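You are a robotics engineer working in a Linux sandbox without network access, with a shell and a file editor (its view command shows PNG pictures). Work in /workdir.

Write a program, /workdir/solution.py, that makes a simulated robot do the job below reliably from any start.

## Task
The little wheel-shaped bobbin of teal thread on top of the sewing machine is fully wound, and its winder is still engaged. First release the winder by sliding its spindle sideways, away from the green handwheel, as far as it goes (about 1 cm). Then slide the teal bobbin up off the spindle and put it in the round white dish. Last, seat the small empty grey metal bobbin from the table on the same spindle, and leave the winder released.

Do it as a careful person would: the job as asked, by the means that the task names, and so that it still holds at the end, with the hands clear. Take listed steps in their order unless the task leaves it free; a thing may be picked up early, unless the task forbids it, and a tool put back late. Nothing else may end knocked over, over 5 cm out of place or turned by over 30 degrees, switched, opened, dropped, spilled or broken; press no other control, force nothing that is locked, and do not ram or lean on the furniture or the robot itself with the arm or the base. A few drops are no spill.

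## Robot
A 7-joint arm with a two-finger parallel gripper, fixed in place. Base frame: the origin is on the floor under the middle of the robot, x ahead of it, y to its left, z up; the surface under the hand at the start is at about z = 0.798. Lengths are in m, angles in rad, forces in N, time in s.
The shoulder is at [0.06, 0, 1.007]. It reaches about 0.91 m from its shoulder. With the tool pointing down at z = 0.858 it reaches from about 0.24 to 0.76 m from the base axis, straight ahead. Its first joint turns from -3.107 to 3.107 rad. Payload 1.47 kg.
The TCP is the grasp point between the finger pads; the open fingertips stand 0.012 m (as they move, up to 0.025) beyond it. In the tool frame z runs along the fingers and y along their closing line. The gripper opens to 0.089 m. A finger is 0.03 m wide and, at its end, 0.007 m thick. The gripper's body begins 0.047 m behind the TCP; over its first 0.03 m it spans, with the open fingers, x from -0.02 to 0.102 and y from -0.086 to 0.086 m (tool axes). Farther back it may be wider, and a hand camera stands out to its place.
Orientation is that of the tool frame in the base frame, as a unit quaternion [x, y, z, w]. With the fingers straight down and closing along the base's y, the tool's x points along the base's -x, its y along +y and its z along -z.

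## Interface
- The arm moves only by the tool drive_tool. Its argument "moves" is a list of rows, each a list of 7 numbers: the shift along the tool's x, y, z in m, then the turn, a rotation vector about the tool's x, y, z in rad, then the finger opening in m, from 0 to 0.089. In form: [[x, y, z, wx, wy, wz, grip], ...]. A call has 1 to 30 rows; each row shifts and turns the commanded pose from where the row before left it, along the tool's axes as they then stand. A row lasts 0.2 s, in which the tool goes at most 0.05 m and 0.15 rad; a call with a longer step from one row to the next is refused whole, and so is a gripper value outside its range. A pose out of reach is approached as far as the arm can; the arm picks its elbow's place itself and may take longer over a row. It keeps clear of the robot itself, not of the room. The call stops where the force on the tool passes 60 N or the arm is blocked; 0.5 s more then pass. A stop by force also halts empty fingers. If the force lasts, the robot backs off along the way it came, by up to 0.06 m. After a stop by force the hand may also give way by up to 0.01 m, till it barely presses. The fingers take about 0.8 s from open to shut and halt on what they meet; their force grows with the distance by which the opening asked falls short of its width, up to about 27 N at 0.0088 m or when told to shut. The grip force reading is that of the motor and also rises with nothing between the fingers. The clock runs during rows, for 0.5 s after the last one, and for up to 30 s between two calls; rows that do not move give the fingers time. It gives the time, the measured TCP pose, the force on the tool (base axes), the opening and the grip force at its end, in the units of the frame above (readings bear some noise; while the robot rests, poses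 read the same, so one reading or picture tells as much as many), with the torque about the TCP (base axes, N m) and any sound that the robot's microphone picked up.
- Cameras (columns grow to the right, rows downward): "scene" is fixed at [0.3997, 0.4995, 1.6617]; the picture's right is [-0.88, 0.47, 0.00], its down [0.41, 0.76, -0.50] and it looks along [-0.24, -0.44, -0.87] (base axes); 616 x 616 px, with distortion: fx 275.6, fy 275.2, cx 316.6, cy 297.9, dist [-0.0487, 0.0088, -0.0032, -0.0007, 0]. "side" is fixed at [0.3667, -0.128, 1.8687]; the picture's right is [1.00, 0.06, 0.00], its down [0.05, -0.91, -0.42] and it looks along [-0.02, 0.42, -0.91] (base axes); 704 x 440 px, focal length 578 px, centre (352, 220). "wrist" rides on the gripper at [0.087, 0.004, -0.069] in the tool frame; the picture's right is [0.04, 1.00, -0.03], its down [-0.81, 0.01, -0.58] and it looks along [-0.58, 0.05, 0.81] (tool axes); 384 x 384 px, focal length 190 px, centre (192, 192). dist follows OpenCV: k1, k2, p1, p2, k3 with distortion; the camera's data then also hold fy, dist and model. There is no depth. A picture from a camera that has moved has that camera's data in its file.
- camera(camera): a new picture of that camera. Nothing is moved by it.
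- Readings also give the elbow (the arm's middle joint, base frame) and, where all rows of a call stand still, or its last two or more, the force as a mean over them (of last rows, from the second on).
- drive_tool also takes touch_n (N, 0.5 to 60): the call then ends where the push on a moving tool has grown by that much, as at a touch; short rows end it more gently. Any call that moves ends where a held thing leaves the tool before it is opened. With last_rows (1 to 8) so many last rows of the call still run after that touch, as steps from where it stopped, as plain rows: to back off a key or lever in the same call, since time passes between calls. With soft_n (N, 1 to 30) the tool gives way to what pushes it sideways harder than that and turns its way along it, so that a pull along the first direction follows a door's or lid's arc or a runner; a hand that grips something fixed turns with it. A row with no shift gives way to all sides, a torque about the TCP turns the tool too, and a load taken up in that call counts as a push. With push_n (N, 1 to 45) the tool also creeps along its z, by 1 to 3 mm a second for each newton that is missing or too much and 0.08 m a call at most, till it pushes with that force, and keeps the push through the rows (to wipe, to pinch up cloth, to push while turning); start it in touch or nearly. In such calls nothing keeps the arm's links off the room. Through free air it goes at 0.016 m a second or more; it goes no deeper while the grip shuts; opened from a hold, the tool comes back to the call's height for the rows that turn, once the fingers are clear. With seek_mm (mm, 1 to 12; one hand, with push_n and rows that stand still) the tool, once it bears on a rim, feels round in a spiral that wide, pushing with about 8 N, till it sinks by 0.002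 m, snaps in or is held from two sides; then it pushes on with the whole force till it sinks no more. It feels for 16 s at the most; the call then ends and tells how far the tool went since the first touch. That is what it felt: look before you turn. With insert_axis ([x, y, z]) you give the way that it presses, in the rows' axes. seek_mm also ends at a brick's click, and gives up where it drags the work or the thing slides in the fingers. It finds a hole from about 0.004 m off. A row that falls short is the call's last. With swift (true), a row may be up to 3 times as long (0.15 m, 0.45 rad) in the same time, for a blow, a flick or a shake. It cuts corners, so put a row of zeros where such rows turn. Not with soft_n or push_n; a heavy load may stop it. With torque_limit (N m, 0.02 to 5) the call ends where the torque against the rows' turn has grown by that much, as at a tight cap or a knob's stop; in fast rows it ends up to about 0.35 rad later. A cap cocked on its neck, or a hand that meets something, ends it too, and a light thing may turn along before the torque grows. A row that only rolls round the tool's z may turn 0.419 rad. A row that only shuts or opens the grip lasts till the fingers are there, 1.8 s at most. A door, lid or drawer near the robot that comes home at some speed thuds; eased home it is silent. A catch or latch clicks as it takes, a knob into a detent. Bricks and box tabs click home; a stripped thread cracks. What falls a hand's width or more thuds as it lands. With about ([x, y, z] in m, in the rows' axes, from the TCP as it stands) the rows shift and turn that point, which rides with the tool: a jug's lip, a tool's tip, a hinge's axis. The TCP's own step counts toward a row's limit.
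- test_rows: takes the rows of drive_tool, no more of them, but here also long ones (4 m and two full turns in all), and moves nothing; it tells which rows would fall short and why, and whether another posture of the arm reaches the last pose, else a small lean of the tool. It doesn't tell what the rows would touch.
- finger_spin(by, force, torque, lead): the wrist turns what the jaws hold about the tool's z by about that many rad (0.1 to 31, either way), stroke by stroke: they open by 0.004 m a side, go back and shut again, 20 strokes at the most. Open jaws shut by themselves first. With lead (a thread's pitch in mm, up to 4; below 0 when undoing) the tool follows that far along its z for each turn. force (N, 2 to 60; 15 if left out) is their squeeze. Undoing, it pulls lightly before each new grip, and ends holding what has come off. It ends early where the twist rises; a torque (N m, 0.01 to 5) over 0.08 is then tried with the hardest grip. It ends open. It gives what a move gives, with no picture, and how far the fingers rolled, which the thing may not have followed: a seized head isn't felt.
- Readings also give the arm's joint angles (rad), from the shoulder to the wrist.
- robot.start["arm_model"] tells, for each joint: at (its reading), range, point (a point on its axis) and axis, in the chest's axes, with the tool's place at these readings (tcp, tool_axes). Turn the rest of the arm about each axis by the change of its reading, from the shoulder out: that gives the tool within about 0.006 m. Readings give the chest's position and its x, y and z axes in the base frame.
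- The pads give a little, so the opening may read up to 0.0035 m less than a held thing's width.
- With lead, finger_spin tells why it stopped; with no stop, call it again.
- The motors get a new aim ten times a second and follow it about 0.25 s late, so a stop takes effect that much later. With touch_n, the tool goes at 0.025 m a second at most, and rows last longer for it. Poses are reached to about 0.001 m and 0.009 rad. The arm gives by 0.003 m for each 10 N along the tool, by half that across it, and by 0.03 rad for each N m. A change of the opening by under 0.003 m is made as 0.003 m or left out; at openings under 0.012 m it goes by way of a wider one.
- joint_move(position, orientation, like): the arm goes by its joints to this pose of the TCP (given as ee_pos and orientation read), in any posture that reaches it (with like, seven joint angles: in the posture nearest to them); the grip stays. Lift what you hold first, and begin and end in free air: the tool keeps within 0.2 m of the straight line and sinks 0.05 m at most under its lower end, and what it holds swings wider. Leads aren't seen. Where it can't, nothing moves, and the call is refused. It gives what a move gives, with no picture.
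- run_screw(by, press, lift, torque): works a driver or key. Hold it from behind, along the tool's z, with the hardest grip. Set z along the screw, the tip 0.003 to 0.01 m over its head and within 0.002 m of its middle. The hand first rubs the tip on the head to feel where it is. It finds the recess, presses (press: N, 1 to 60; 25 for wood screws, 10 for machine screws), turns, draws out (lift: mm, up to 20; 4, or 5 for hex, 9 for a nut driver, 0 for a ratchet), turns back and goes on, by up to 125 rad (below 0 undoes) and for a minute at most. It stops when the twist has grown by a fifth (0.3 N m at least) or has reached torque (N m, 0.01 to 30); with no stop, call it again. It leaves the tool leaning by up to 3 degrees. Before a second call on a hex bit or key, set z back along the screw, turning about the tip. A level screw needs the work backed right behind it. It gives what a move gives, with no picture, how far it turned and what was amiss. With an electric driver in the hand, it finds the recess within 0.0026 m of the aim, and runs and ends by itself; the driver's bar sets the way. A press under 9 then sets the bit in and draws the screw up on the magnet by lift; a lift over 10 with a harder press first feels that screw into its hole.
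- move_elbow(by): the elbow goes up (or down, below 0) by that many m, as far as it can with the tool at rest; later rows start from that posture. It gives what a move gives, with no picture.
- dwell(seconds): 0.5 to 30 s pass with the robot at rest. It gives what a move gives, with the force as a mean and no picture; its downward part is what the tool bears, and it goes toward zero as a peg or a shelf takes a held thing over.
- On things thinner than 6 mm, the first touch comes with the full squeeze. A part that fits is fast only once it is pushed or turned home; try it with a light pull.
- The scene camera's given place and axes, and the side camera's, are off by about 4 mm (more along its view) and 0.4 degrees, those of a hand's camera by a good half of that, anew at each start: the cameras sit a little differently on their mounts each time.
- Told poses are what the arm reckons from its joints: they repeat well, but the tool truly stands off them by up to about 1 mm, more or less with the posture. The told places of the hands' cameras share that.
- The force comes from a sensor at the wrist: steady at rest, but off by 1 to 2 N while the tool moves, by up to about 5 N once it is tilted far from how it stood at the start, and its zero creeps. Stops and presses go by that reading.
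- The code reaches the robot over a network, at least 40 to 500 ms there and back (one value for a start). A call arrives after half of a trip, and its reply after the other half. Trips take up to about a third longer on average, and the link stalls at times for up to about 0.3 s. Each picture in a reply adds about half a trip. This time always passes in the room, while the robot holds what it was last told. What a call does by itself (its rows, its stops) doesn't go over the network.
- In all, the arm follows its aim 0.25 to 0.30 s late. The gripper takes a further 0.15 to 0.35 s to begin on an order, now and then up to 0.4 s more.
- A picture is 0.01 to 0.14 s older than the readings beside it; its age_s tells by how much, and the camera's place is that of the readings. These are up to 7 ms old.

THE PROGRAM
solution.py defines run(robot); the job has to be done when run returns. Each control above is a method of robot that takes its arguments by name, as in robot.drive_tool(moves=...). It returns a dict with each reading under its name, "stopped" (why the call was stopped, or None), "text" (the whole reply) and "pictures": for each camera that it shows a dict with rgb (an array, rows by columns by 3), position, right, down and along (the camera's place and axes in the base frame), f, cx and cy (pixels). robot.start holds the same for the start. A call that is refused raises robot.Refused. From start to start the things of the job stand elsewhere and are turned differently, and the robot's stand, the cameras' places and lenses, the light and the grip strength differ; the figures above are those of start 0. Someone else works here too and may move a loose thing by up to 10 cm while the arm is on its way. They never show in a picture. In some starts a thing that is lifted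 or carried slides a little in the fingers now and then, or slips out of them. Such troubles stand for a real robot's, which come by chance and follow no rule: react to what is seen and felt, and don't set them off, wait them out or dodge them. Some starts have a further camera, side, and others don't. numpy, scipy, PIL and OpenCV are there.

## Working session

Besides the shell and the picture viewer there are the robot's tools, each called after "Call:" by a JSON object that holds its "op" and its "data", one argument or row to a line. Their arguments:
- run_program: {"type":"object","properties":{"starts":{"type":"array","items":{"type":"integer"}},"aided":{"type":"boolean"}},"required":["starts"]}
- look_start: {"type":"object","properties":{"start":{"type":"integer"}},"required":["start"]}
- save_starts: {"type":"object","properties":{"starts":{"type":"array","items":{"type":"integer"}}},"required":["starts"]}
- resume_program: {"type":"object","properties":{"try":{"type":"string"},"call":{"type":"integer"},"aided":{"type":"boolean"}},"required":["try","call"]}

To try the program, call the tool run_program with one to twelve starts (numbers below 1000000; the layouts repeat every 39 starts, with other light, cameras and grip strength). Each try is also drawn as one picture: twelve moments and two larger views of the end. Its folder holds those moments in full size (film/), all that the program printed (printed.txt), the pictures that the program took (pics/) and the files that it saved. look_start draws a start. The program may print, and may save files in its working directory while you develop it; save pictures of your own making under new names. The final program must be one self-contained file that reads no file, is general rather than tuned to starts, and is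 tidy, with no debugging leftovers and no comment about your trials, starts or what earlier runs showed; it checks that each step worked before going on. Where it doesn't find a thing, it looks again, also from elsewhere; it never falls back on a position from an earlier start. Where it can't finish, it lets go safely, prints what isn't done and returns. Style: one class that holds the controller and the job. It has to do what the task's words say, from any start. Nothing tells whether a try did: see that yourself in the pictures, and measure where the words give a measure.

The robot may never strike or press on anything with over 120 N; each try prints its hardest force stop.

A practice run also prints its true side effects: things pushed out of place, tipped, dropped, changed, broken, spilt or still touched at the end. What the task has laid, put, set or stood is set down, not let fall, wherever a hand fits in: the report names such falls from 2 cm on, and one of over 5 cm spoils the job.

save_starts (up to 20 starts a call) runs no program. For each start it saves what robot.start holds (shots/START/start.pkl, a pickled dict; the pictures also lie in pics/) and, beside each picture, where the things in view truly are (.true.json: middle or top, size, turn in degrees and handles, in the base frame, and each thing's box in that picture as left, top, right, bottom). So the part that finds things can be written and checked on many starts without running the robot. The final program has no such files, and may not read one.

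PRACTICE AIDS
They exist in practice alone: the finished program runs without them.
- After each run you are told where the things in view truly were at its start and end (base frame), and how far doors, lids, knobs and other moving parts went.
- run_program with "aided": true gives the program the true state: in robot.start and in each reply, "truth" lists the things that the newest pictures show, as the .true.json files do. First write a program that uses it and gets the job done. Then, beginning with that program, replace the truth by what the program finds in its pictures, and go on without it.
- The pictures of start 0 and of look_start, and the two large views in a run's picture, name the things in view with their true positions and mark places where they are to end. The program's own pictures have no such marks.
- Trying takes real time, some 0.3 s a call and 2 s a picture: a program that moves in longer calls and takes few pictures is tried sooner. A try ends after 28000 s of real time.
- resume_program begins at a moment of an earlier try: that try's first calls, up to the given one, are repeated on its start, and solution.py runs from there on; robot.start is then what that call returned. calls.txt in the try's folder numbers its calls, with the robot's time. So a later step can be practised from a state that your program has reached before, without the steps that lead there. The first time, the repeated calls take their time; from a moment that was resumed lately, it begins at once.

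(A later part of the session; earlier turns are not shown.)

```bash
cd /workdir/dev && cat main.py | sed -n 1,400p
```

```text
"""Change the bobbin on a sewing machine's winder.

The wrist camera finds the round things (bobbins, dish, winder disc) by their
outlines, and touch settles heights and ends of travel. A pose of the hand is
the place of its fingertips, a heading (where its camera points out) and a lean.
"""

from itertools import product

import cv2
import numpy as np
from scipy.optimize import least_squares
from scipy.spatial.transform import Rotation

UP = np.array([0.0, 0.0, 1.0])


class BobbinChanger:
    """The controller and the job."""

    # The hand, in tool axes from the middle of the fingertips.
    FINGERTIP = 0.025
    FINGER_HALF_WIDTH = 0.0125
    OPEN = 0.036
    WRIST_BACK = 0.272
    WRIST_OFFSET = 0.076
    WRIST_REACH = 0.64
    BASE_CLEARANCE = 0.17
    ARM_GIVE = 0.001
    HAND_BALLS = np.array([(x, side * y, z, radius) for side in (1, -1) for x, y, z, radius in (
        (0, 0.016, -0.012, 0.015), (0, 0.025, -0.035, 0.017), (0, 0.04, -0.06, 0.018), (0, 0.05, -0.083, 0.024),
        (0, 0.028, -0.13, 0.04), (0.087, 0.005, -0.099, 0.025), (0.055, 0, -0.135, 0.02), (-0.045, 0.008, -0.127, 0.027),
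        (0, 0, -0.18, 0.045), (0, 0.04, -0.19, 0.017), (0, 0, -0.23, 0.045), (0, 0, -0.28, 0.055))])

    # The things. The machine's axes start on the winder disc: toward the handwheel, toward its back, up.
    BOBBIN_HEIGHT = 0.0117
    BOBBIN_RADIUS = 0.0103
    TOPPLE = 0.95
    SPINDLE_HEIGHT = 0.018
    WINDER_TRAVEL = 0.012
    MACHINE_HEIGHT = 0.275
    ROUGH_TABLE_HEIGHT = 0.798
    DISH_FLOOR = 0.008
    DISH_DEPTH = 0.028
    DISH_RADIUS = 0.059
    MACHINE_BOXES = (((-0.34, -0.087, -1), (0.055, 0.087, -0.205)), ((-0.31, -0.05, -1), (0.055, 0.087, -0.007)),
                     ((-0.06, -0.085, -1), (0.08, 0.087, -0.004)))
    SPOOL_BOX = (-0.108, 0.009, -1), (-0.076, 0.041, 0.051)

    # Outlines: the contrast that counts as half an edge, and level arcs as (radius, height, from, to),
    # where -1 is the side away from the camera and 1 the side toward it.
    BOBBIN = 0.2, ((0.0031, 0.0012, -1, 1), (BOBBIN_RADIUS, 0.001, -1, 1), (BOBBIN_RADIUS, -0.0096, 0.4, 1))
    DISC = 0.6, ((0.012, 0.0, -0.9, 0.1), (0.012, -0.0035, 0.1, 1))
    LOADED_DISC = 0.2, ((BOBBIN_RADIUS, BOBBIN_HEIGHT + 0.001, -1, 1), (0.012, -0.0035, 0.1, 1))
    DISH = 0.05, ((DISH_RADIUS, DISH_DEPTH, -1, 1),)

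    def __init__(self, robot):
        self.robot = robot
        self.grip = self.OPEN
        self.shoulder = np.add(robot.start["chest position"], robot.start["arm_model"]["point"][0])
        self.read(robot.start)
        self.heading, self.lean = self.attitude()
        wrist = robot.start["pictures"]["wrist"]
        gaze = self.axes.T @ wrist["along"]
        self.eye = self.axes.T @ (wrist["position"] - self.tip)
        self.eye_pitch = np.arctan2(-gaze[0], gaze[2])
        self.eye_error = np.zeros(3)
        self.origin = self.machine_axes = self.facing = self.work_lean = None
        self.winder = self.dish = self.stored = self.held = self.flat_lean = None
        self.clutter = np.zeros((0, 3))

    # ---------------------------------------------------------------- moving

    def read(self, reply):
        self.axes = Rotation.from_quat(reply["orientation"]).as_matrix()
        self.tip = np.array(reply["ee_pos"]) + self.FINGERTIP * self.axes[:, 2]
        self.opening = reply["opening"]
        return reply.get("stopped")

    def holding(self):
        return self.grip == 0 and self.opening > 0.008

    @staticmethod
    def tool_axes(heading, lean):
        ahead = np.array([np.cos(heading), np.sin(heading), 0.0])
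        return np.c_[ahead, np.cross(ahead, UP), -UP] @ Rotation.from_rotvec([0, lean, 0]).as_matrix()

    def bearing(self, point):
        return np.arctan2(point[1] - self.shoulder[1], point[0] - self.shoulder[0])

    def attitude(self):
        """The measured heading and lean."""
        ahead = self.bearing(self.tip)
        heading = ahead + (np.arctan2(self.axes[0, 1], -self.axes[1, 1]) - ahead + np.pi) % (2 * np.pi) - np.pi
        return heading, np.arctan2(self.axes[2, 0], -self.axes[2, 2])

    def in_reach(self, tip, heading, lean):
        """Whether a pose leaves the elbow bent; from full stretch it may fold the wrong way."""
        along = self.tool_axes(heading, lean)[:, 2]
        span = tip - self.WRIST_BACK * along - self.shoulder
        return np.hypot(span @ along, np.linalg.norm(np.cross(span, along)) - self.WRIST_OFFSET) < self.WRIST_REACH

    def lean_in_reach(self, tip, heading, lean):
        """The nearest lean with which a place is in reach."""
        trials = (lean + way * change for change in np.arange(0, 0.6, 0.005) for way in (1, -1))
        return next((trial for trial in trials if self.in_reach(tip, heading, trial)), lean)

    def jaws(self, opening):
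        self.grip = opening
        self.read(self.robot.drive_tool(moves=[[0, 0, 0, 0, 0, 0, opening]]))

    def drive(self, tip, heading=None, lean=None, step=0.03, rest=0, **limits):
        """Drive the fingertips along a straight line; tell why they stopped, if they did."""
        self.heading = self.heading if heading is None else heading
        self.lean = self.lean if lean is None else lean
        first = np.r_[self.tip, self.attitude()]
        last = np.r_[tip, self.heading, self.lean_in_reach(tip, self.heading, self.lean)]
        count = int(max(np.linalg.norm((last - first)[:3]) / step, np.linalg.norm((last - first)[3:]) / 0.11)) + 1
        axes, tcp, rows = self.axes, self.tip - self.FINGERTIP * self.axes[:, 2], []
        for pose in np.linspace(first, last, count + 1)[1:]:
            next_axes = self.tool_axes(*pose[3:])
            next_tcp = pose[:3] - self.FINGERTIP * next_axes[:, 2]
            turn = Rotation.from_matrix(axes.T @ next_axes).as_rotvec()
            rows.append(np.r_[axes.T @ (next_tcp - tcp), turn, self.grip].tolist())
            axes, tcp = next_axes, next_tcp
        rows += [[0, 0, 0, 0, 0, 0, self.grip]] * rest
        stopped = None
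        while rows and not stopped:
            stopped, rows = self.read(self.robot.drive_tool(moves=rows[:30], **limits)), rows[30:]
        if stopped and heading is not None:
            self.heading, self.lean = self.attitude()
        return stopped

    def move(self, tip, heading=None, lean=None, **options):
        """Move through free air. Losing a load does not end the move; meeting something does."""
        stopped = self.drive(tip, heading, lean, **options)
        if stopped and "left the tool" in stopped:
            self.jaws(self.grip)
            stopped = self.drive(tip, heading, lean, **options)
        if stopped or np.linalg.norm(tip - self.tip) > 0.02:
            raise RuntimeError(f"the arm was stopped on its way ({stopped or 'it fell short'})")

    def travel(self, tip, heading, lean):
        """Go up, across and down again, clear of the machine."""
        level = max(self.origin[2] + 0.075, tip[2])
        if self.tip[2] < level - 0.005:
            self.move(np.r_[self.tip[:2], level])
        self.move(np.r_[tip[:2], level], heading, lean)
        self.move(tip, heading, lean)

    def swing(self, tip, heading, lean):
        """Go to a pose by the joints, elbow up and wrist unwound."""
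        model, axes = self.robot.start["arm_model"], self.tool_axes(heading, lean)
        tcp = tip - self.FINGERTIP * axes[:, 2]

        def miss(angles):
            place, turned = np.array(model["tcp"]), np.array(model["tool_axes"]).T
            for joint in reversed(range(7)):
                turn = Rotation.from_rotvec(np.multiply(model["axis"][joint], angles[joint] - model["at"][joint]))
                place = model["point"][joint] + turn.apply(place - model["point"][joint])
                turned = turn.as_matrix() @ turned
            return np.r_[place + self.robot.start["chest position"] - tcp,
                         0.3 * Rotation.from_matrix(turned.T @ axes).as_rotvec(), 0.05 * angles[2]]

        posture = least_squares(miss, [self.bearing(tcp), 0, 0, 1.2, 0, 2.2, 0]).x
        stopped = self.read(self.robot.joint_move(position=tcp.tolist(), like=posture.tolist(),
                                                  orientation=Rotation.from_matrix(axes).as_quat().tolist()))
        if stopped:
            raise RuntimeError(f"the arm was stopped on its way ({stopped})")
        self.heading, self.lean = heading, lean

    def settle(self, tip):
        """Bring the fingertips exactly over a place."""
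        self.move(tip, step=0.003, rest=2)
        for _ in range(4):
            if np.linalg.norm((tip - self.tip)[:2]) < 0.0004:
                break
            self.move((self.tip + tip) / 2, rest=2)

    def touch(self, tip, force):
        """Creep toward a place; tell whether something pushed back with that force."""
        return bool(self.drive(tip, step=max(0.0008, np.linalg.norm(tip - self.tip) / 29), touch_n=force))

    def push_home(self, goal, way, slack, forces):
        """Push no harder than it takes to reach a goal, or a firm stop near it; tell how far short of it that ends."""
        short = (goal - self.tip) @ way
        for force in forces:
            before = short
            self.touch(self.tip + (short + slack + self.ARM_GIVE * force) * way, force)
            short = (goal - self.tip) @ way
            if short < 0.001 or short < slack and (before - short < 0.001 or force >= 40):
                break
        return short

    def room(self, tip, heading, lean):
        """The gaps between the hand in a pose and each of the things around."""
        balls = tip + self.HAND_BALLS[:, :3] @ self.tool_axes(heading, lean).T
        local = (balls - self.origin) @ self.machine_axes.T
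        gaps = [np.linalg.norm(local - np.clip(local, *box), axis=1) for box in (*self.MACHINE_BOXES, self.SPOOL_BOX)]
        gaps.append(np.linalg.norm((balls - self.shoulder)[:, :2], axis=1) - self.BASE_CLEARANCE)
        for tops in (self.dish + self.DISH_RADIUS * self.ring(48) + self.DISH_DEPTH * UP, self.clutter):
            apart = np.maximum(balls[:, None] - tops, [-np.inf, -np.inf, 0])
            gaps.append(np.linalg.norm(apart, axis=2).min(axis=1, initial=1.0))
        return (gaps - self.HAND_BALLS[:, 3]).min(axis=1)

    def hover(self, place, above, leans, across=None):
        """Go over a place with the heading and lean that leave most room down there; False if none leaves enough."""
        options = []
        for turn, lean in product(np.linspace(-2.9, 2.9, 59), leans):
            heading = self.bearing(place) + turn
            room = self.room(place + 0.005 * UP, heading, lean)
            if room.min() > -0.002:
                crowded = np.sum(np.maximum(1 - room / 0.02, 0) ** 2)
                askew = 0 if across is None else np.cos(heading - across) ** 2
                far = not self.in_reach(np.r_[place[:2], self.origin[2] + 0.05], heading, lean)
                options.append((crowded + askew + 0.3 * far + 0.5 * (lean != leans[0]) + 0.02 * abs(turn), heading, lean))
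        if options:
            self.travel(place + above * UP, *min(options)[1:])
        return bool(options)

    # ---------------------------------------------------------------- seeing

    @staticmethod
    def prepare(picture):
        """Add layers for brightness and for the colours of the job, freed of the picture's cast."""
        rgb = cv2.GaussianBlur(picture["rgb"].astype(np.float32), (0, 0), 0.6)
        grey, unclipped = rgb.mean(axis=2), rgb.max(axis=2) < 250
        white = np.median(rgb[unclipped & (grey >= np.percentile(grey[unclipped], 75))], axis=0)
        red, green, blue = np.moveaxis(np.log(rgb / white + 0.05), 2, 0)
        light = grey / white.mean()
        sage = np.clip(10 * light - 1, 0, 1) * np.clip(10 * np.minimum(green - red - 0.06, green - blue + 0.16), 0, 1)
        return dict(picture, shade=np.log(grey + 15), red=red, green=sage, teal=(green + blue) / 2 - red,
                    pale=np.clip(4 * light - 1.6, 0, 1) * (1 - sage), dark=np.clip(2.5 - 5 * light, 0, 1),
                    wood=np.minimum(red - green - 0.12, red - blue - 0.24))

    def look(self):
        """A new view from the wrist camera, set right for the error of its mount."""
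        view = self.prepare(self.robot.camera(camera="wrist")["pictures"]["wrist"])
        return dict(view, position=view["position"] - self.axes @ self.eye_error, tip=self.tip, axes=self.axes)

    def viewpoint(self, eye, slant):
        """The hand pose that has the camera at a place in machine axes, looking down at a slant."""
        lean = self.eye_pitch - slant
        return self.origin + eye @ self.machine_axes - self.tool_axes(self.facing, lean) @ self.eye, self.facing, lean

    @staticmethod
    def sample(view, layer, points):
        """The values of a layer where points of the room appear in a view."""
        offset = (points - view["position"]).astype(np.float32)
        x, y, depth = (offset @ np.float32(view[axis]) for axis in ("right", "down", "along"))
        x, y = (np.clip(side / np.maximum(depth, 1e-3), -2, 2) for side in (x, y))
        if view.get("dist") is not None:
            k1, k2, p1, p2, k3 = map(float, view["dist"])
            rr = x * x + y * y
            gain = 1 + rr * (k1 + rr * (k2 + rr * k3))
            x, y = (x * gain + 2 * p1 * x * y + p2 * (rr + 2 * x * x),
                    y * gain + 2 * p2 * x * y + p1 * (rr + 2 * y * y))
        columns = np.float32(view["cx"] - 0.5 + view["f"] * x).reshape(len(x), -1)
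        rows = np.float32(view["cy"] - 0.5 + view.get("fy", view["f"]) * y).reshape(len(x), -1)
        return cv2.remap(view[layer], columns, rows, cv2.INTER_LINEAR).reshape(x.shape)

    @staticmethod
    def grid(*axes):
        return np.stack(np.meshgrid(*axes, indexing="ij"), axis=-1).reshape(-1, len(axes))

    @staticmethod
    def ring(count):
        angle = np.arange(count) * 2 * np.pi / count
        return np.c_[np.cos(angle), np.sin(angle), np.zeros(count)]

    def search(self, score, centre, span, step):
        """The best trial around a centre and its score, on ever finer grids."""
        span = np.array(span, float)
        step = step + np.zeros_like(span)
        for _ in range(3):
            trials = centre + step * self.grid(*(np.arange(-n, n + 1) for n in np.round(span / step)))
            values = np.concatenate([score(trials[i:i + 4000]) for i in range(0, len(trials), 4000)])
            centre, span, step = trials[np.argmax(values)], np.minimum(span, 1.4 * step), step / 3
        return centre, values.max()

    def outline_score(self, views, outline):
        """Scores places (with a change of radius, if given) by the edges along an outline."""
        contrast, arcs = outline
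        ring = self.ring(32)

        def score(trials):
            total = 0
            for view in views:
                toward = view["position"] - trials[:, :3].mean(axis=0)
                gap = 1.1 * np.linalg.norm(toward) / view["f"]
                side = np.clip(ring @ toward / np.linalg.norm(toward[:2]), -1, 1)
                spokes = [ring[(first <= side) & (side <= last)] for _, _, first, last in arcs]
                points = np.concatenate([arc[0] * part + arc[1] * UP for arc, part in zip(arcs, spokes)])
                outward = np.concatenate(spokes)
                points = trials[:, None, :3] + points + trials[:, 3:].sum(axis=1)[:, None, None] * outward
                across, along = (np.abs(self.sample(view, "shade", points + gap * way)
                                        - self.sample(view, "shade", points - gap * way))
                                 for way in (outward, np.cross(UP, outward)))
                total = total + ((across - along) / (across + along + contrast)).mean(axis=1)
            return total / len(views)

        return score

    def speck_score(self, views):
        """Scores places by a small dark or teal core, which is what shows of a bobbin standing on its rims."""
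        def contrast(view, tops):
            around, core = (self.sample(view, "red", tops[:, None] - 0.002 * UP + radius * self.ring(12))
                            for radius in (0.018, 0.004))
            return np.sort(around, axis=1)[:, 1] - core.mean(axis=1)

        return lambda tops: 0.7 * np.min([contrast(view, tops) for view in views], axis=0)

    def fit(self, views, outline, centre, span, step=0.001):
        return self.search(self.outline_score(views, outline), centre, span, step)

    def machine_score(self, views, height):
        """Scores poses (x, y, yaw) of the machine by its green ends, pale top and dark spools."""
        marks = (("green", 1.0, self.grid((-0.295, -0.265, -0.235), (-0.035, 0.005, 0.045), (-0.01, -0.11))),
                 ("green", 0.6, self.grid((0.068,), (-0.025, 0.003, 0.031), (-0.04, -0.08))),
                 ("green", 0.2, self.grid((-0.02, 0.0), (-0.07,), (-0.067,))),
                 ("pale", 0.6, self.grid((-0.2, -0.16, -0.04, 0.035), (-0.03, 0.03), (-0.005,))),
                 ("dark", 0.3, np.array([[-0.092, 0.025, 0.015], [0.0, 0.0, 0.0]])))

        def score(poses):
            along = np.c_[np.cos(poses[:, 2]), np.sin(poses[:, 2]), np.zeros(len(poses))]
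            axes = np.stack([along, np.cross(UP, along), np.broadcast_to(UP, along.shape)], axis=1)
            origin = np.c_[poses[:, :2], np.full(len(poses), height)][:, None]
            return sum(weight * self.sample(view, layer, origin + points @ axes).mean(axis=1)
                       for layer, weight, points in marks for view in views) / len(views)

        return score

    def calibrate(self, views):
        """Find the error of the wrist camera's mount from where the open fingertips appear."""
        edges = (((-0.008, 0.001, 0.0), (0.01, 0.001, 0.0), (0, -1, 0)),
                 ((0.0128, 0.0035, 0.0), (0.0128, 0.007, 0.0), (0.7, 0, 0.7)),
                 ((0.0128, 0.008, -0.002), (0.0128, 0.008, -0.015), (0, 1, 0)),
                 ((0.0128, 0.009, -0.0176), (0.0128, 0.0115, -0.0176), (0.7, 0, 0.7)),
                 ((0.0128, 0.012, -0.02), (0.0128, 0.012, -0.035), (0, 1, 0)))
        outline = np.concatenate([np.linspace(first, last, 6) for first, last, _ in edges]) + [0, self.OPEN / 2, 0]
        outward = 0.0007 * np.repeat([way for _, _, way in edges], 6, axis=0)
        sides = [(sign, (outline + sign * outward) * [1, finger, 1]) for sign in (1, -1) for finger in (1, -1)]

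        def score(shifts):
            return sum(sign * self.sample(view, "shade", view["tip"] + (shifts[:, None] + points) @ view["axes"].T)
                       for sign, points in sides for view in views).mean(axis=1)

        shift, _ = self.search(score, np.zeros(3), (0.016, 0.012, 0.016), 0.001)
        self.eye_error += shift
        for view in views:
            view["position"] = view["position"] - view["axes"] @ shift

    def has_thread(self, view, top):
        """Whether teal thread shows under a bobbin's top flange."""
        ring, toward = self.ring(32), (view["position"] - top) * [1, 1, 0]
        near = ring[ring @ toward > 0.7 * np.linalg.norm(toward)]
        return self.sample(view, "teal", top - 0.006 * UP + 0.0095 * near).mean() > 0.17

    # ---------------------------------------------------------------- finding

    def set_machine(self, place, yaw):
        self.origin = self.winder = place
        self.machine_axes = Rotation.from_rotvec(yaw * UP).as_matrix().T
        self.facing = self.bearing(place) + (yaw + 1.5 * np.pi - self.bearing(place)) % (2 * np.pi) - np.pi
        self.work_lean = self.lean_in_reach(place + 0.05 * UP, self.facing, 0.0)

    def find_machine(self):
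        """Find the machine roughly, then from above; look round the room if it does not show."""
        height = self.ROUGH_TABLE_HEIGHT + self.MACHINE_HEIGHT
        views = [self.prepare(picture) for picture in self.robot.start["pictures"].values()]
        self.jaws(self.OPEN)
        for bearing in (None, 0.7, 0.0, 1.4, -0.7, -1.4, 2.1, -2.1):
            if bearing is not None:
                self.swing(np.r_[0.35 * np.cos(bearing), 0.35 * np.sin(bearing), height + 0.22], bearing, self.eye_pitch)
                views = [self.look()]
            pose, score = self.search(self.machine_score(views, height), np.r_[self.shoulder[:2], 0],
                                      (0.8, 0.8, np.pi), (0.025, 0.025, 0.1))
            if score < 0.8:
                continue
            self.set_machine(np.r_[pose[:2], height], pose[2])
            try:
                self.swing(*self.viewpoint(np.array([-0.09, -0.06, 0.32]), 0.05))
            except self.robot.Refused:
                continue
            pose, score = self.search(self.machine_score([self.look()], height), pose,
                                      (0.15, 0.15, 0.6), (0.01, 0.01, 0.04))
            if score > 1.5:
                self.set_machine(np.r_[pose[:2], height], pose[2])
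                return
        raise RuntimeError("the sewing machine was not found")

    def find_on_spindle(self):
        """The top of the teal bobbin on the spindle, or None."""
        self.jaws(self.OPEN)
        for aside in (0.0, 0.025):
            top, views = self.winder + self.SPINDLE_HEIGHT * UP, []
            for back, up, span in ((-0.05, 0.07, 0.035), (-0.045, 0.03, 0.008), (0.0, 0.022, 0.008)):
                self.move(top + [aside, back, up] @ self.machine_axes, self.facing, self.work_lean)
                views.append(self.look())
                if len(views) == 3:
```

```bash
cd /workdir/dev && cat main.py | sed -n 400,800p
```

```text
                if len(views) == 3:
                    self.calibrate(views)
                    span = 0.018
                guess = np.r_[top[:2], self.winder[2] + self.SPINDLE_HEIGHT]
                found, score = self.fit(views, self.BOBBIN, guess, (span, span, 0.024), (0.0012, 0.0012, 0.002))
                if score > 0.27:
                    top = found
            if score > 0.27 and self.has_thread(views[-1], top):
                return top
        return None

    def find_disc(self, outline, height_span=0.0):
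        """Measure the winder's disc from several sides, ending over it."""
        for aside in (0.0, 0.015):
            views = []
            for offset in ((aside - 0.01, -0.03, 0.034), (0.035, aside - 0.025, 0.034), (aside, 0.0, 0.036)):
                self.move(self.winder + offset @ self.machine_axes, self.facing, self.work_lean)
                views.append(self.look())
            found, score = self.fit(views, outline, self.winder, (0.015, 0.015, height_span))
            if score > 0.27:
                return found
        raise RuntimeError("the winder does not look as it should")

    def survey(self, along, back, height):
        """Two views down on a spot in machine axes; wooden things there are noted as obstacles."""
        self.travel(*self.viewpoint(np.array([along + 0.06, back + 0.04, height]), 0.3))
        views = [self.look()]
        self.move(*self.viewpoint(np.array([along - 0.06, back + 0.04, height]), 0.3))
        views.append(self.look())
        around = np.arange(-0.25, 0.25, 0.005)
        tops = self.origin + self.grid(along + around, back + around, [0.026 - self.MACHINE_HEIGHT]) @ self.machine_axes
        self.clutter = tops[np.all([self.sample(view, "wood", tops) > 0 for view in views], axis=0)]
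        return views

    def spot_dish(self, views, guess, span, step, least):
        """Note the middle of the dish's floor if its rim shows near a guess."""
        found, score = self.fit(views, self.DISH, np.r_[guess, 0], (span, span, 0, 0.007), step)
        if score > least:
            self.dish = found[:3]
        return score > least

    def find_dish(self):
        """Survey the table till the dish shows; return those views."""
        for along, back, height in ((-0.05, -0.22, 0.16), (0.1, -0.22, 0.1), (-0.27, -0.22, 0.16), (0.17, 0.0, 0.2)):
            guess = self.origin + [along, back, self.DISH_FLOOR - self.MACHINE_HEIGHT] @ self.machine_axes
            views = self.survey(along, back, height)
            if self.spot_dish(views, guess, 0.22, 0.003, 0.36):
                return views
        raise RuntimeError("the white dish was not found")

    def resting(self, places):
        """Where the top of a bobbin would be at each place: on the table, in the dish or on the machine."""
        local = ((places - self.origin) @ self.machine_axes.T)[:, :2]
        in_dish = np.linalg.norm((places - self.dish)[:, :2], axis=1) < self.DISH_RADIUS - 0.01
        height = self.DISH_FLOOR * in_dish - self.MACHINE_HEIGHT
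        for low, high in self.MACHINE_BOXES:
            height[np.all((low[:2] < local) & (local < high[:2]), axis=1)] = high[2]
        return np.c_[places[:, :2], self.origin[2] + height + self.BOBBIN_HEIGHT]

    def note_felt_height(self, top):
        """Refine the winder's height by that of a loose bobbin's top, as touch is finer than sight."""
        error = top[2] - self.resting(top[None])[0, 2]
        if abs(error) < 0.003:
            self.winder = np.r_[self.winder[:2], self.origin[2] + error]

    def spot_bobbin(self, views, guess, span, least, others=()):
        """The top of a loose bobbin near a guess, or None, and whether it lies flat."""
        for flat, shape in ((True, self.outline_score(views, self.BOBBIN)), (False, self.speck_score(views))):
            def score(places):
                taken = sum(np.linalg.norm((places - other)[:, :2], axis=1) < 0.018 for other in others)
                behind = (places - self.origin) @ self.machine_axes[1] > 0.08
                return shape(self.resting(places)) - taken - behind

            place, found = self.search(score, guess, (span, span, 0), 0.001 + span / 300)
            if found > least:
                return self.resting(place[None])[0], flat
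        return None, False

    # ---------------------------------------------------------------- handling

    def grip_on_spindle(self, top):
        """Take the bobbin on the spindle by its flanges, clear of the wider disc below."""
        self.settle(top + 0.008 * UP)
        for depth in (0.014, 0.011, 0.008):
            self.touch(top - depth * UP, 3)
            self.jaws(0)
            if self.holding() and self.opening < 0.023:
                return
            self.jaws(self.OPEN)
        raise RuntimeError("the bobbin on the spindle could not be gripped")

    def slide_winder(self, distance, slack):
        """Slide the spindle away from the handwheel up to its stop; gently, as the whole machine may slide too."""
        away = -self.machine_axes[0]
        if self.push_home(self.tip + distance * away, away, slack, (4, 6, 8, 11, 16, 24, 35, 48)) > slack:
            raise RuntimeError("the winder did not come to its stop")

    def pull_off(self):
        """Pull the gripped bobbin straight up, twisting it to and fro if it sits tight."""
        clear = self.tip + 0.024 * UP
        if self.touch(clear, 8):
            for twist in (0.3, -0.3) * 7:
                if self.tip[2] > clear[2] - 0.003 or not self.holding():
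                    break
                self.drive(self.tip + 0.004 * UP, self.facing + twist)
        self.move(clear + 0.005 * UP, self.facing, step=0.003)

    def fetch(self, teal):
        """Search for a loose bobbin and pick it up. If that takes an awkward grip, lay it down in the open."""
        spots = (0.08, -0.22, 0.04), (-0.1, -0.22, 0.04), (-0.04, 0.0, 0.22), (0.17, -0.02, 0.2), (-0.2, -0.22, 0.04)
        for least, spot in product((0.33, 0.22), spots):
            others = [place for place in (self.winder, self.stored) if place is not None]
            for _ in range(3):
                self.grip = self.OPEN
                views = self.survey(*spot)
                seen, flat = self.spot_bobbin(views, self.origin + spot @ self.machine_axes, 0.18, least, others)
                if seen is None:
                    break
                top, flat = self.close_in(seen, flat)
                if top is not None and self.pick_up(top, flat, teal):
                    if self.flat_lean != self.work_lean:
                        self.put_down()
                    return
                others.append(seen)
        raise RuntimeError(f"the {'teal' if teal else 'empty'} bobbin was not found within reach")

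    def close_in(self, top, flat):
        """Lower the open fingers to just over a loose bobbin; its top, or None, and whether it lies flat."""
        leans = (self.work_lean, -0.3, -0.2, -0.1, 0.4) if flat else (-0.3, -0.2, -0.1)
        last_resort = (-0.45, 0.6) if flat else (-0.45,)
        if not any(self.hover(top - self.BOBBIN_HEIGHT * UP, 0.13, choice) for choice in (leans, last_resort)):
            return None, flat
        for above in (0.04, 0.014):
            views = [self.look()]
            found, score = self.fit(views, self.BOBBIN, top, (0.012, 0.012, 0))
            if score > (0.25 if flat else 0.42):
                top, flat = found, True
            elif flat or self.search(self.speck_score(views), top, (0.004, 0.004, 0), 0.001)[1] < 0.25:
                return None, flat
            if self.touch(top + above * UP, 6):
                return None, flat
        return top, flat

    def pick_up(self, top, flat, teal, retry=True):
        """Touch down round the bobbin under the fingers and lift it by its rims, unless it is gone or the other one."""
        if self.touch(top - 0.022 * UP, 2.5) and self.tip[2] < top[2] - 0.003:
            top = self.tip + (self.BOBBIN_HEIGHT - self.FINGER_HALF_WIDTH * abs(self.axes[2, 0])) * UP
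            self.note_felt_height(top)
            self.move(self.tip + 0.0007 * UP)
            if flat:
                view = self.look()
                top, score = self.fit([view], self.BOBBIN, top, (0.004, 0.004, 0))
                if score < 0.25 or self.has_thread(view, top) != teal:
                    return False
            self.jaws(0)
            if 0.018 < self.opening < 0.026:
                top, _ = self.fit([self.look()], self.BOBBIN, top, (0.005, 0.005, 0))
                self.held = self.axes.T @ (top - self.tip)
                self.flat_lean = self.lean if flat else self.lean + self.TOPPLE
                self.move(self.tip + 0.03 * UP, step=0.01)
                return True
            self.jaws(self.OPEN)
        return (retry and self.hover(top - self.BOBBIN_HEIGHT * UP, 0.06, (self.lean,), across=self.heading)
                and self.pick_up(top, flat, teal, retry=False))

    def put_down(self):
        """Lay a held bobbin flat on the barest patch of table in front of the machine."""
        if not self.holding():
            return
        views = self.find_dish()
        places = self.grid(np.arange(-0.2, 0.13, 0.01), np.arange(-0.28, -0.17, 0.02), [-self.MACHINE_HEIGHT])
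        places = self.origin + places @ self.machine_axes
        patch = self.grid(np.linspace(-1, 1, 21), np.linspace(-1, 1, 21), [0])
        busy = sum(np.ptp(self.sample(view, "shade", places[:, None] + size * patch), axis=1) / size
                   for view in views for size in (0.02, 0.035, 0.05))
        for place in places[np.argsort(busy)]:
            if np.linalg.norm(place - self.dish) > 0.1 and self.hover(place, 0.05, (self.flat_lean,)):
                if self.holding():
                    self.touch(place - 0.012 * UP, 2.5)
                self.jaws(self.OPEN)
                return
        raise RuntimeError("there is no room to lay the bobbin down")

    def lay_in_dish(self):
        """Set the held bobbin down in the dish, unless that has been moved or the bobbin is lost on the way."""
        if not self.hover(self.dish, 0.13, (self.work_lean, self.work_lean - 0.25)):
            raise RuntimeError("the hand has no room over the dish")
        for above, least in ((0.05, 0.33), (0.016, 0.27)):
            if not (self.holding() and self.spot_dish([self.look()], self.dish, 0.02, 0.0015, least)):
                return
            if self.touch(self.dish + above * UP, 6):
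                return
        if self.holding() and self.touch(self.dish - 0.012 * UP, 2.5):
            if self.spot_dish([self.look()], self.dish, 0.015, 0.001, 0.2):
                self.jaws(0.028)

    def seen_in_dish(self):
        """Rise over the dish and look for the bobbin in it."""
        self.grip, views = 0.028, []
        for above in (0.07, 0.13):
            self.move(self.dish + above * UP, step=0.015)
            views.append(self.look())
        if self.spot_dish(views[1:], self.dish, 0.02, 0.0015, 0.33):
            self.stored, _ = self.spot_bobbin(views, self.dish, 0.035, 0.22)
        return self.stored is not None

    def look_at_held(self):
        """The held bobbin's foot from the fingertips, as it may have slid along the fingers."""
        outline = self.outline_score([self.look()], self.BOBBIN)
        held, score = self.search(lambda trials: outline(self.tip + trials @ self.axes.T),
                                  self.held, (0, 0.003, 0.016), 0.0007)
        if score > 0.22:
            self.held = held
        return self.axes @ self.held - self.BOBBIN_HEIGHT * UP

    def thread_on_spindle(self):
        """Lower the held bobbin over the spindle; tell whether that now holds it sideways."""
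        self.travel(self.winder + [0, -0.03, 0.04] @ self.machine_axes, self.facing, self.work_lean)
        if not self.holding():
            return False
        self.winder = self.find_disc(self.DISC)
        for along, back in ((0, 0), (0, -1), (0, 1), (0, 0), (1, 0), (-1, 0), (0, -2), (0, 2)):
            foot = self.look_at_held()
            if not self.holding() or foot[2] > 0.012:
                break
            aim = self.winder + [0.0015 * along, 0.0015 * back, self.SPINDLE_HEIGHT] @ self.machine_axes - foot
            self.settle(aim + 0.006 * UP)
            self.touch(aim - 0.018 * UP, 3)
            stop = self.tip
            if self.touch(stop - 0.007 * self.machine_axes[1], 4) and self.holding():
                self.move(stop, step=0.001)
                self.touch(stop - 0.03 * UP, 10)
                return True
            self.move(self.tip + 0.008 * UP)
        return False

    def press_down(self):
        """Let go of the bobbin and press it home, the lowest part of a fingertip on each side of the spindle."""
        seat = np.r_[(self.tip + self.axes @ self.held)[:2], self.winder[2] + self.BOBBIN_HEIGHT]
        seat += np.clip(0.1 * self.lean, -0.01, 0.01) * self.axes[:, 0]
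        for _ in range(4):
            self.jaws(0.03)
            self.move(seat + 0.022 * UP, step=0.01)
            self.jaws(0.0105)
            self.settle(seat + 0.02 * UP)
            if abs(self.push_home(seat, -UP, 0.004, (10, 18, 30, 40, 46, 52))) < 0.004 and self.opening < 0.016:
                self.move(self.tip + 0.002 * UP)
                return
        raise RuntimeError("the empty bobbin did not go home")

    def leave_released(self, released):
        """Push the seated bobbin against the winder's stop with one open finger, and see that it stays there."""
        toward = self.machine_axes[0]
        self.jaws(self.OPEN)
        place = self.winder + (self.tip - self.winder) @ toward * toward
        for _ in range(3):
            self.move(place + 0.022 * UP)
            self.touch(place + 0.005 * UP, 3)
            self.slide_winder((self.tip - released) @ toward + self.OPEN / 2 - self.BOBBIN_RADIUS, 0.002)
            self.move(self.tip + 0.006 * toward, step=0.003)
            self.move(self.tip + 0.03 * UP, step=0.01)
            place = self.find_disc(self.LOADED_DISC)
            if (place - released) @ toward < 0.002:
                return
        raise RuntimeError("the winder did not stay released")

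    # ---------------------------------------------------------------- the job

    def release_winder(self):
        self.find_machine()
        top = self.find_on_spindle()
        if top is None:
            raise RuntimeError("the teal bobbin was not found on the winder")
        self.origin = self.winder = top - self.SPINDLE_HEIGHT * UP
        self.flat_lean = self.work_lean
        self.grip_on_spindle(top)
        self.slide_winder(self.WINDER_TRAVEL, 0.004)
        self.winder = np.r_[self.tip[:2], self.origin[2]]

    def store_teal_bobbin(self):
        for _ in range(4):
            self.pull_off()
            top = None if self.holding() else self.find_on_spindle()
            if top is None:
                break
            self.grip_on_spindle(top)
        else:
            raise RuntimeError("the teal bobbin did not come off the spindle")
        self.winder = self.find_disc(self.DISC, height_span=0.01)
        self.origin = self.winder + self.WINDER_TRAVEL * self.machine_axes[0]
        for _ in range(8):
            self.find_dish()
            if not self.holding():
                self.fetch(teal=True)
                continue
            self.lay_in_dish()
            if not self.holding() and self.seen_in_dish():
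                return
        raise RuntimeError("the teal bobbin did not get into the dish")

    def seat_empty_bobbin(self):
        released = self.winder
        for _ in range(8):
            self.fetch(teal=False)
            if self.holding() and self.thread_on_spindle():
                break
            self.put_down()
        else:
            raise RuntimeError("the empty bobbin did not go onto the spindle")
        self.press_down()
        self.leave_released(released)

    def withdraw(self):
        """Let go of whatever is still held, and take the hand away."""
        if self.flat_lean is not None:
            if self.holding() and np.linalg.norm(self.tip - self.winder) < 0.02:
                self.jaws(0.03)
            self.put_down()
            self.travel(self.origin + [0, -0.2, 0.075] @ self.machine_axes, self.facing, self.work_lean)
            self.move(self.tip + 0.1 * UP)

    def run(self):
        steps = [(self.release_winder, "release the winder"),
                 (self.store_teal_bobbin, "put the teal bobbin in the dish"),
                 (self.seat_empty_bobbin, "seat the empty bobbin on the released winder")]
        troubles = RuntimeError, self.robot.Refused
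        try:
            while steps:
                steps[0][0]()
                steps.pop(0)
        except troubles as trouble:
            print(f"Stopped: {trouble}. Not done: {'; '.join(name for _, name in steps)}.")
        try:
            self.withdraw()
        except troubles as trouble:
            print(f"The hand is not clear: {trouble}.")


def run(robot):
    BobbinChanger(robot).run()
```

```bash
cd /workdir/dev && grep -n "left the tool" ../runs/030_start84/log.txt; awk 'NR>=0' ../runs/030_start84/log.txt | grep -n "PIC 29 " ; sed -n '/PIC 28 /,/PIC 33 /p' ../runs/030_start84/log.txt | cut -c1-230
```

```text
225:   TEXT stopped in row 10: the held thing left the tool; the commanded pose is now the measured one []
206:   PIC 29 ('b', 'm[ -20.7 -109.9 -268. ]', 0) ('e', 'm[  12.9 -291.  -268. ]', 0) 0.0
   PIC 28 ('b', 'm[ -20.  -109.2 -268. ]', 0) ('e', 'm[  12.9 -291.  -268. ]', 0) 0.0
   <search ['pick_up'] m[ -20.  -114.6 -262.1] SCORE 0.36
   <has_thread ['pick_up'] True
   jaws 0 0.0204 [-0.1, 0.2, -0.1]
   PIC 29 ('b', 'm[ -20.7 -109.9 -268. ]', 0) ('e', 'm[  12.9 -291.  -268. ]', 0) 0.0
   <search ['pick_up'] m[ -20.5 -114.3 -262.1] SCORE 0.41
   drive t=209 m[ -20.1 -114.1 -237.5] err [ 0.2  0.4 -0.1] F [-0.4, -0.2, 0.0] q4 2.672 op 0.0204  
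  <pick_up  True held [-2.5  0.2 -4.5]
  >put_down
   >find_dish
    >survey -0.05 -0.22 0.16
     drive t=212 m[ -19.9 -113.    75. ] err [ 0.1  1.1 -0.6] F [0.4, 0.2, -0.4] q4 2.032 op 0.0196  
     drive t=218 m[  12.3 -246.2   74.4] err [-0.4  0.2 -1.2] F [0.0, 0.3, -0.2] q4 2.138 op 0.0196  
     drive t=219 m[  12.9 -247.5   47.7] err [ 0.2 -1.2  1.4] F [-0.2, 0.2, 0.7] q4 2.238 op 0.0196  
     PIC 30 ('b', 'm[  13.1 -249.2   42. ]', 42) ('e', 'm[  12.9 -291.  -268. ]', 0) 0.0
     drive t=221 m[-107.7 -246.1   46. ] err [-0.4 -0.1 -0.3] F [0.3, 0.2, -0.1] q4 2.238 op 0.0196  
     PIC 31 ('b', 'm[-108.5 -248.1   41. ]', 41) ('e', 'm[  12.9 -291.  -268. ]', 0) 0.0
    <survey  .
    >spot_dish . m[ -49.8 -219.1 -266.4] 0.22 0.003 0.36
     <search ['spot_dish'] m[-118.9 -187.9 -266.4   -0.7] SCORE 0.58
    <spot_dish  True
   <find_dish  .
   drive t=223 m[-106.8 -245.8   75.7] err [0.9 0.3 0.1] F [0.0, 0.3, 0.0] q4 2.136 op 0.0196  
   TEXT stopped in row 10: the held thing left the tool; the commanded pose is now the measured one []
   drive t=225 m[ -43.3 -209.4   76. ] err [-53.6 -30.3   0.4] F [0.2, 0.2, 0.4] q4 1.756 op 0.0  STOP
   jaws 0 0.0 [0.2, 0.1, 0.0]
   drive t=228 m[   9.6 -179.2   75.6] err [-0.7  0.1  0. ] F [-0.2, 0.2, 0.0] q4 1.859 op 0.0  
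   drive t=231 m[  11.1 -179.6 -225.2] err [ 0.7 -0.3 -0.8] F [0.0, -0.1, 0.1] q4 2.557 op 0.0  
   heading 1.8/-0.45/21 174 [0.677, -0.175, 0.178, 2.557, -0.576, 0.846, -1.157]
   jaws 0.036 0.036 [0.0, 0.3, -0.1]
  <put_down  None
 <fetch  None
 >find_dish
  >survey -0.05 -0.22 0.16
   drive t=236 m[  11.5 -178.2   76.2] err [0.4 1.4 0.6] F [0.1, -0.1, -0.3] q4 1.847 op 0.036  
   drive t=240 m[  13.  -245.7   75.6] err [0.4 0.6 0. ] F [-0.1, 0.1, -0.1] q4 2.133 op 0.036  
   drive t=240 m[  11.8 -246.9   46.8] err [-0.8 -0.6  0.5] F [0.0, 0.3, -0.1] q4 2.234 op 0.036  
   PIC 32 ('b', 'm[-133.8 -106.1 -264. ]', 90) ('e', 'm[  12.9 -291.  -268. ]', 0) 0.0
   drive t=242 m[-107.1 -246.5   45.9] err [ 0.2 -0.5 -0.4] F [-0.1, 0.1, 0.4] q4 2.238 op 0.036  
   PIC 33 ('b', 'm[-133.8 -106.1 -264. ]', 90) ('e', 'm[  12.9 -291.  -268. ]', 0) 0.0
```

```bash
cd /workdir/dev && cat wrap.py | head -80; cat hook_drop.py; cat show.py; ls ../runs/030_start84
```

```text
# ---- development wrapper
import pickle, time, functools, traceback
np.set_printoptions(precision=1, suppress=True, linewidth=200)
def run(robot):
    LOG=open('log.txt','w'); T={}; pics=[]; depth=[0]; stack=[]
    def log(*a): print(' '*depth[0]+str(a[0]),*a[1:],file=LOG,flush=True)
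    def truth(o):
        for t in o.get('truth') or []:
            T['dish2' if t['name']=='sorting dish' and 'top' not in t else t['name']]=t
    class R:
        start=robot.start; Refused=robot.Refused; camera0=staticmethod(robot.camera)
        def __getattr__(s,n):
            def f(**k):
                o=getattr(robot,n)(**k); truth(o); s.last=o
                if n=='camera':
                    pics.append(dict(tag=(stack or ['hook'])[-1],pic=o['pictures'][k['camera']],T=dict(T),tip=J.tip,axes=J.axes,opening=J.opening,err=J.eye_error.copy()))
                    log('PIC',len(pics)-1,*[(m[0],fmt(np.array(T[m]['centre'])),T[m]['tilt']) for m in('bobbin','empty bobbin') if m in T],T.get('bobbin winder',{}).get('now'))
                elif (o.get('stopped') and 'as much as' not in o['stopped']) or 'sound' in o['text'] or 'out of reach' in o['text']: log('TEXT',o.get('stopped'),[l for l in o['text'].split('\n') if 'sound' in l or 'out of reach' in l])
                return o
            return f
    truth(robot.start); r=R(); J=BobbinChanger(r); W0=[]
    def fmt(x):
        if isinstance(x,np.ndarray) and x.shape in((3,),(4,)):
            if x[2]>0.5 and abs(x[2]-1)<0.6 and J.origin is not None:
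                if not W0 and 'bobbin winder' in T:
                    w=T['bobbin winder']; a=np.array(w['axis']); a/=np.linalg.norm(a); W0.extend([np.array(w['centre']),np.array([a,np.cross(UP,a),UP])])
                c,M=W0 or (J.origin,J.machine_axes); return 'm'+str(1000*np.r_[M@(x[:3]-c),x[3:]])
            return str(1000*x)
        if isinstance(x,(float,np.floating)): return '%.4g'%x
        if isinstance(x,tuple) and len(x)==2 and isinstance(x[0],np.ndarray): return fmt(x[0])+(' flat=%d'%x[1] if isinstance(x[1],bool) else ' SCORE %.2f'%x[1])
        if isinstance(x,(bool,np.bool_,int,type(None))): return str(x)
        return '.'
    def wrap(n,quiet):
        g=getattr(J,n)
        def f(*a,**k):
            if not quiet: log('>'+n,*map(fmt,a)); stack.append(n); depth[0]+=1
            try: v=g(*a,**k)
            finally:
                if not quiet: depth[0]-=1; stack.pop()
            if n=='drive': log('drive t=%.0f'%r.last['t'],fmt(J.tip),'err',1000*(J.machine_axes@(J.tip-a[0])),'F',r.last['force'],'q4',r.last['joint angles'][3],'op',J.opening,k.get('touch_n',''),'STOP' if v else '')
            elif n=='jaws': log('jaws',a[0],J.opening,r.last['force'])
            elif n=='hover': log('heading %.1f/%.2f/%.0f'%(J.heading-J.bearing(a[0]),J.lean,1000*J.room(a[0],J.heading,J.lean).min()) if v else 'heading NONE',len(J.clutter),r.last.get('joint angles'))
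            else: log('<'+n,stack[-1:] if quiet else '',fmt(v),*(['held',fmt(J.held)] if n in('pick_up','look_at_held') else []))
            return v
        setattr(J,n,f)
    for n in 'drive jaws search has_thread hover'.split(): wrap(n,True)
    skip='drive jaws search has_thread hover room resting read holding tool_axes bearing attitude in_reach lean_in_reach crowding move travel touch settle prepare look viewpoint sample grid ring fit run'.split()
    for n,g in vars(BobbinChanger).items():
        if callable(g) and not n.startswith('_') and n not in skip and not n.endswith('_score'): wrap(n,False)
    if 'hook' in globals(): hook(J,r,T,log)
    t=time.process_time()
    try: J.run()
    finally:
        log('END t',r.last.get('t'),'cpu %.0f'%(time.process_time()-t),'lean',J.work_lean); pickle.dump(pics,open('log.pkl','wb'))


def hook(J,r,T,log):
    """Misplace each bobbin once, on purpose, to exercise the recovery."""
    rng=np.random.default_rng(int(1e6*abs(r.start['pictures']['wrist']['position'][0])))
    lay,thread,done=J.lay_in_dish,J.thread_on_spindle,set()
    def report(what,name):
        J.travel(J.dish+0.13*UP,J.bearing(J.dish),0.1); J.look()
        e=T[name]; print(what,name,np.round(1000*J.machine_axes@(e['centre']-J.origin)),'tilt',e['tilt']); log('HOOK done'); J.jaws(0)
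    def stand(name):
        J.put_down(); top,_=J.close_in(J.resting(J.tip[None])[0],False); J.pick_up(top,False,True); J.flat_lean+=0.35; J.put_down(); J.move(J.tip+0.05*UP); J.look(); report('stood',name)
    def wall(name):
        p=J.origin+[rng.uniform(-0.02,0.05),rng.uniform(-0.113,-0.107),-0.275]@J.machine_axes
        if not J.hover(p,0.03,(-0.45,0.6)): return print('no place')
        J.touch(p-0.012*UP,2.5); J.jaws(0.03); J.look(); report('wall',name)
    acts=[wall,wall]
    def lay2():
        if 't' in done: return lay()
        done.add('t'); acts[0]('bobbin')
    def thread2():
        if 'e' in done: return thread()
        done.add('e'); acts[1]('empty bobbin')
    J.lay_in_dish,J.thread_on_spindle=lay2,thread2
import sys,pickle; from common import *; from mont import mont
L=pickle.load(open(f'../runs/{sys.argv[1]}/log.pkl','rb')); ims=[]
for i in eval(sys.argv[2]):
    e=L[i]; im=e['pic']['rgb'][:,:,::-1].copy(); cv2.putText(im,f"{i} {e['tag']}",(5,20),0,0.6,(0,255,255),2); ims.append(im)
mont(ims,'a.png',min(len(ims),5),float(sys.argv[3]) if len(sys.argv)>3 else 1)
calls.txt
film
film.png
log.pkl
log.txt
pics
printed.txt
solution.py
```

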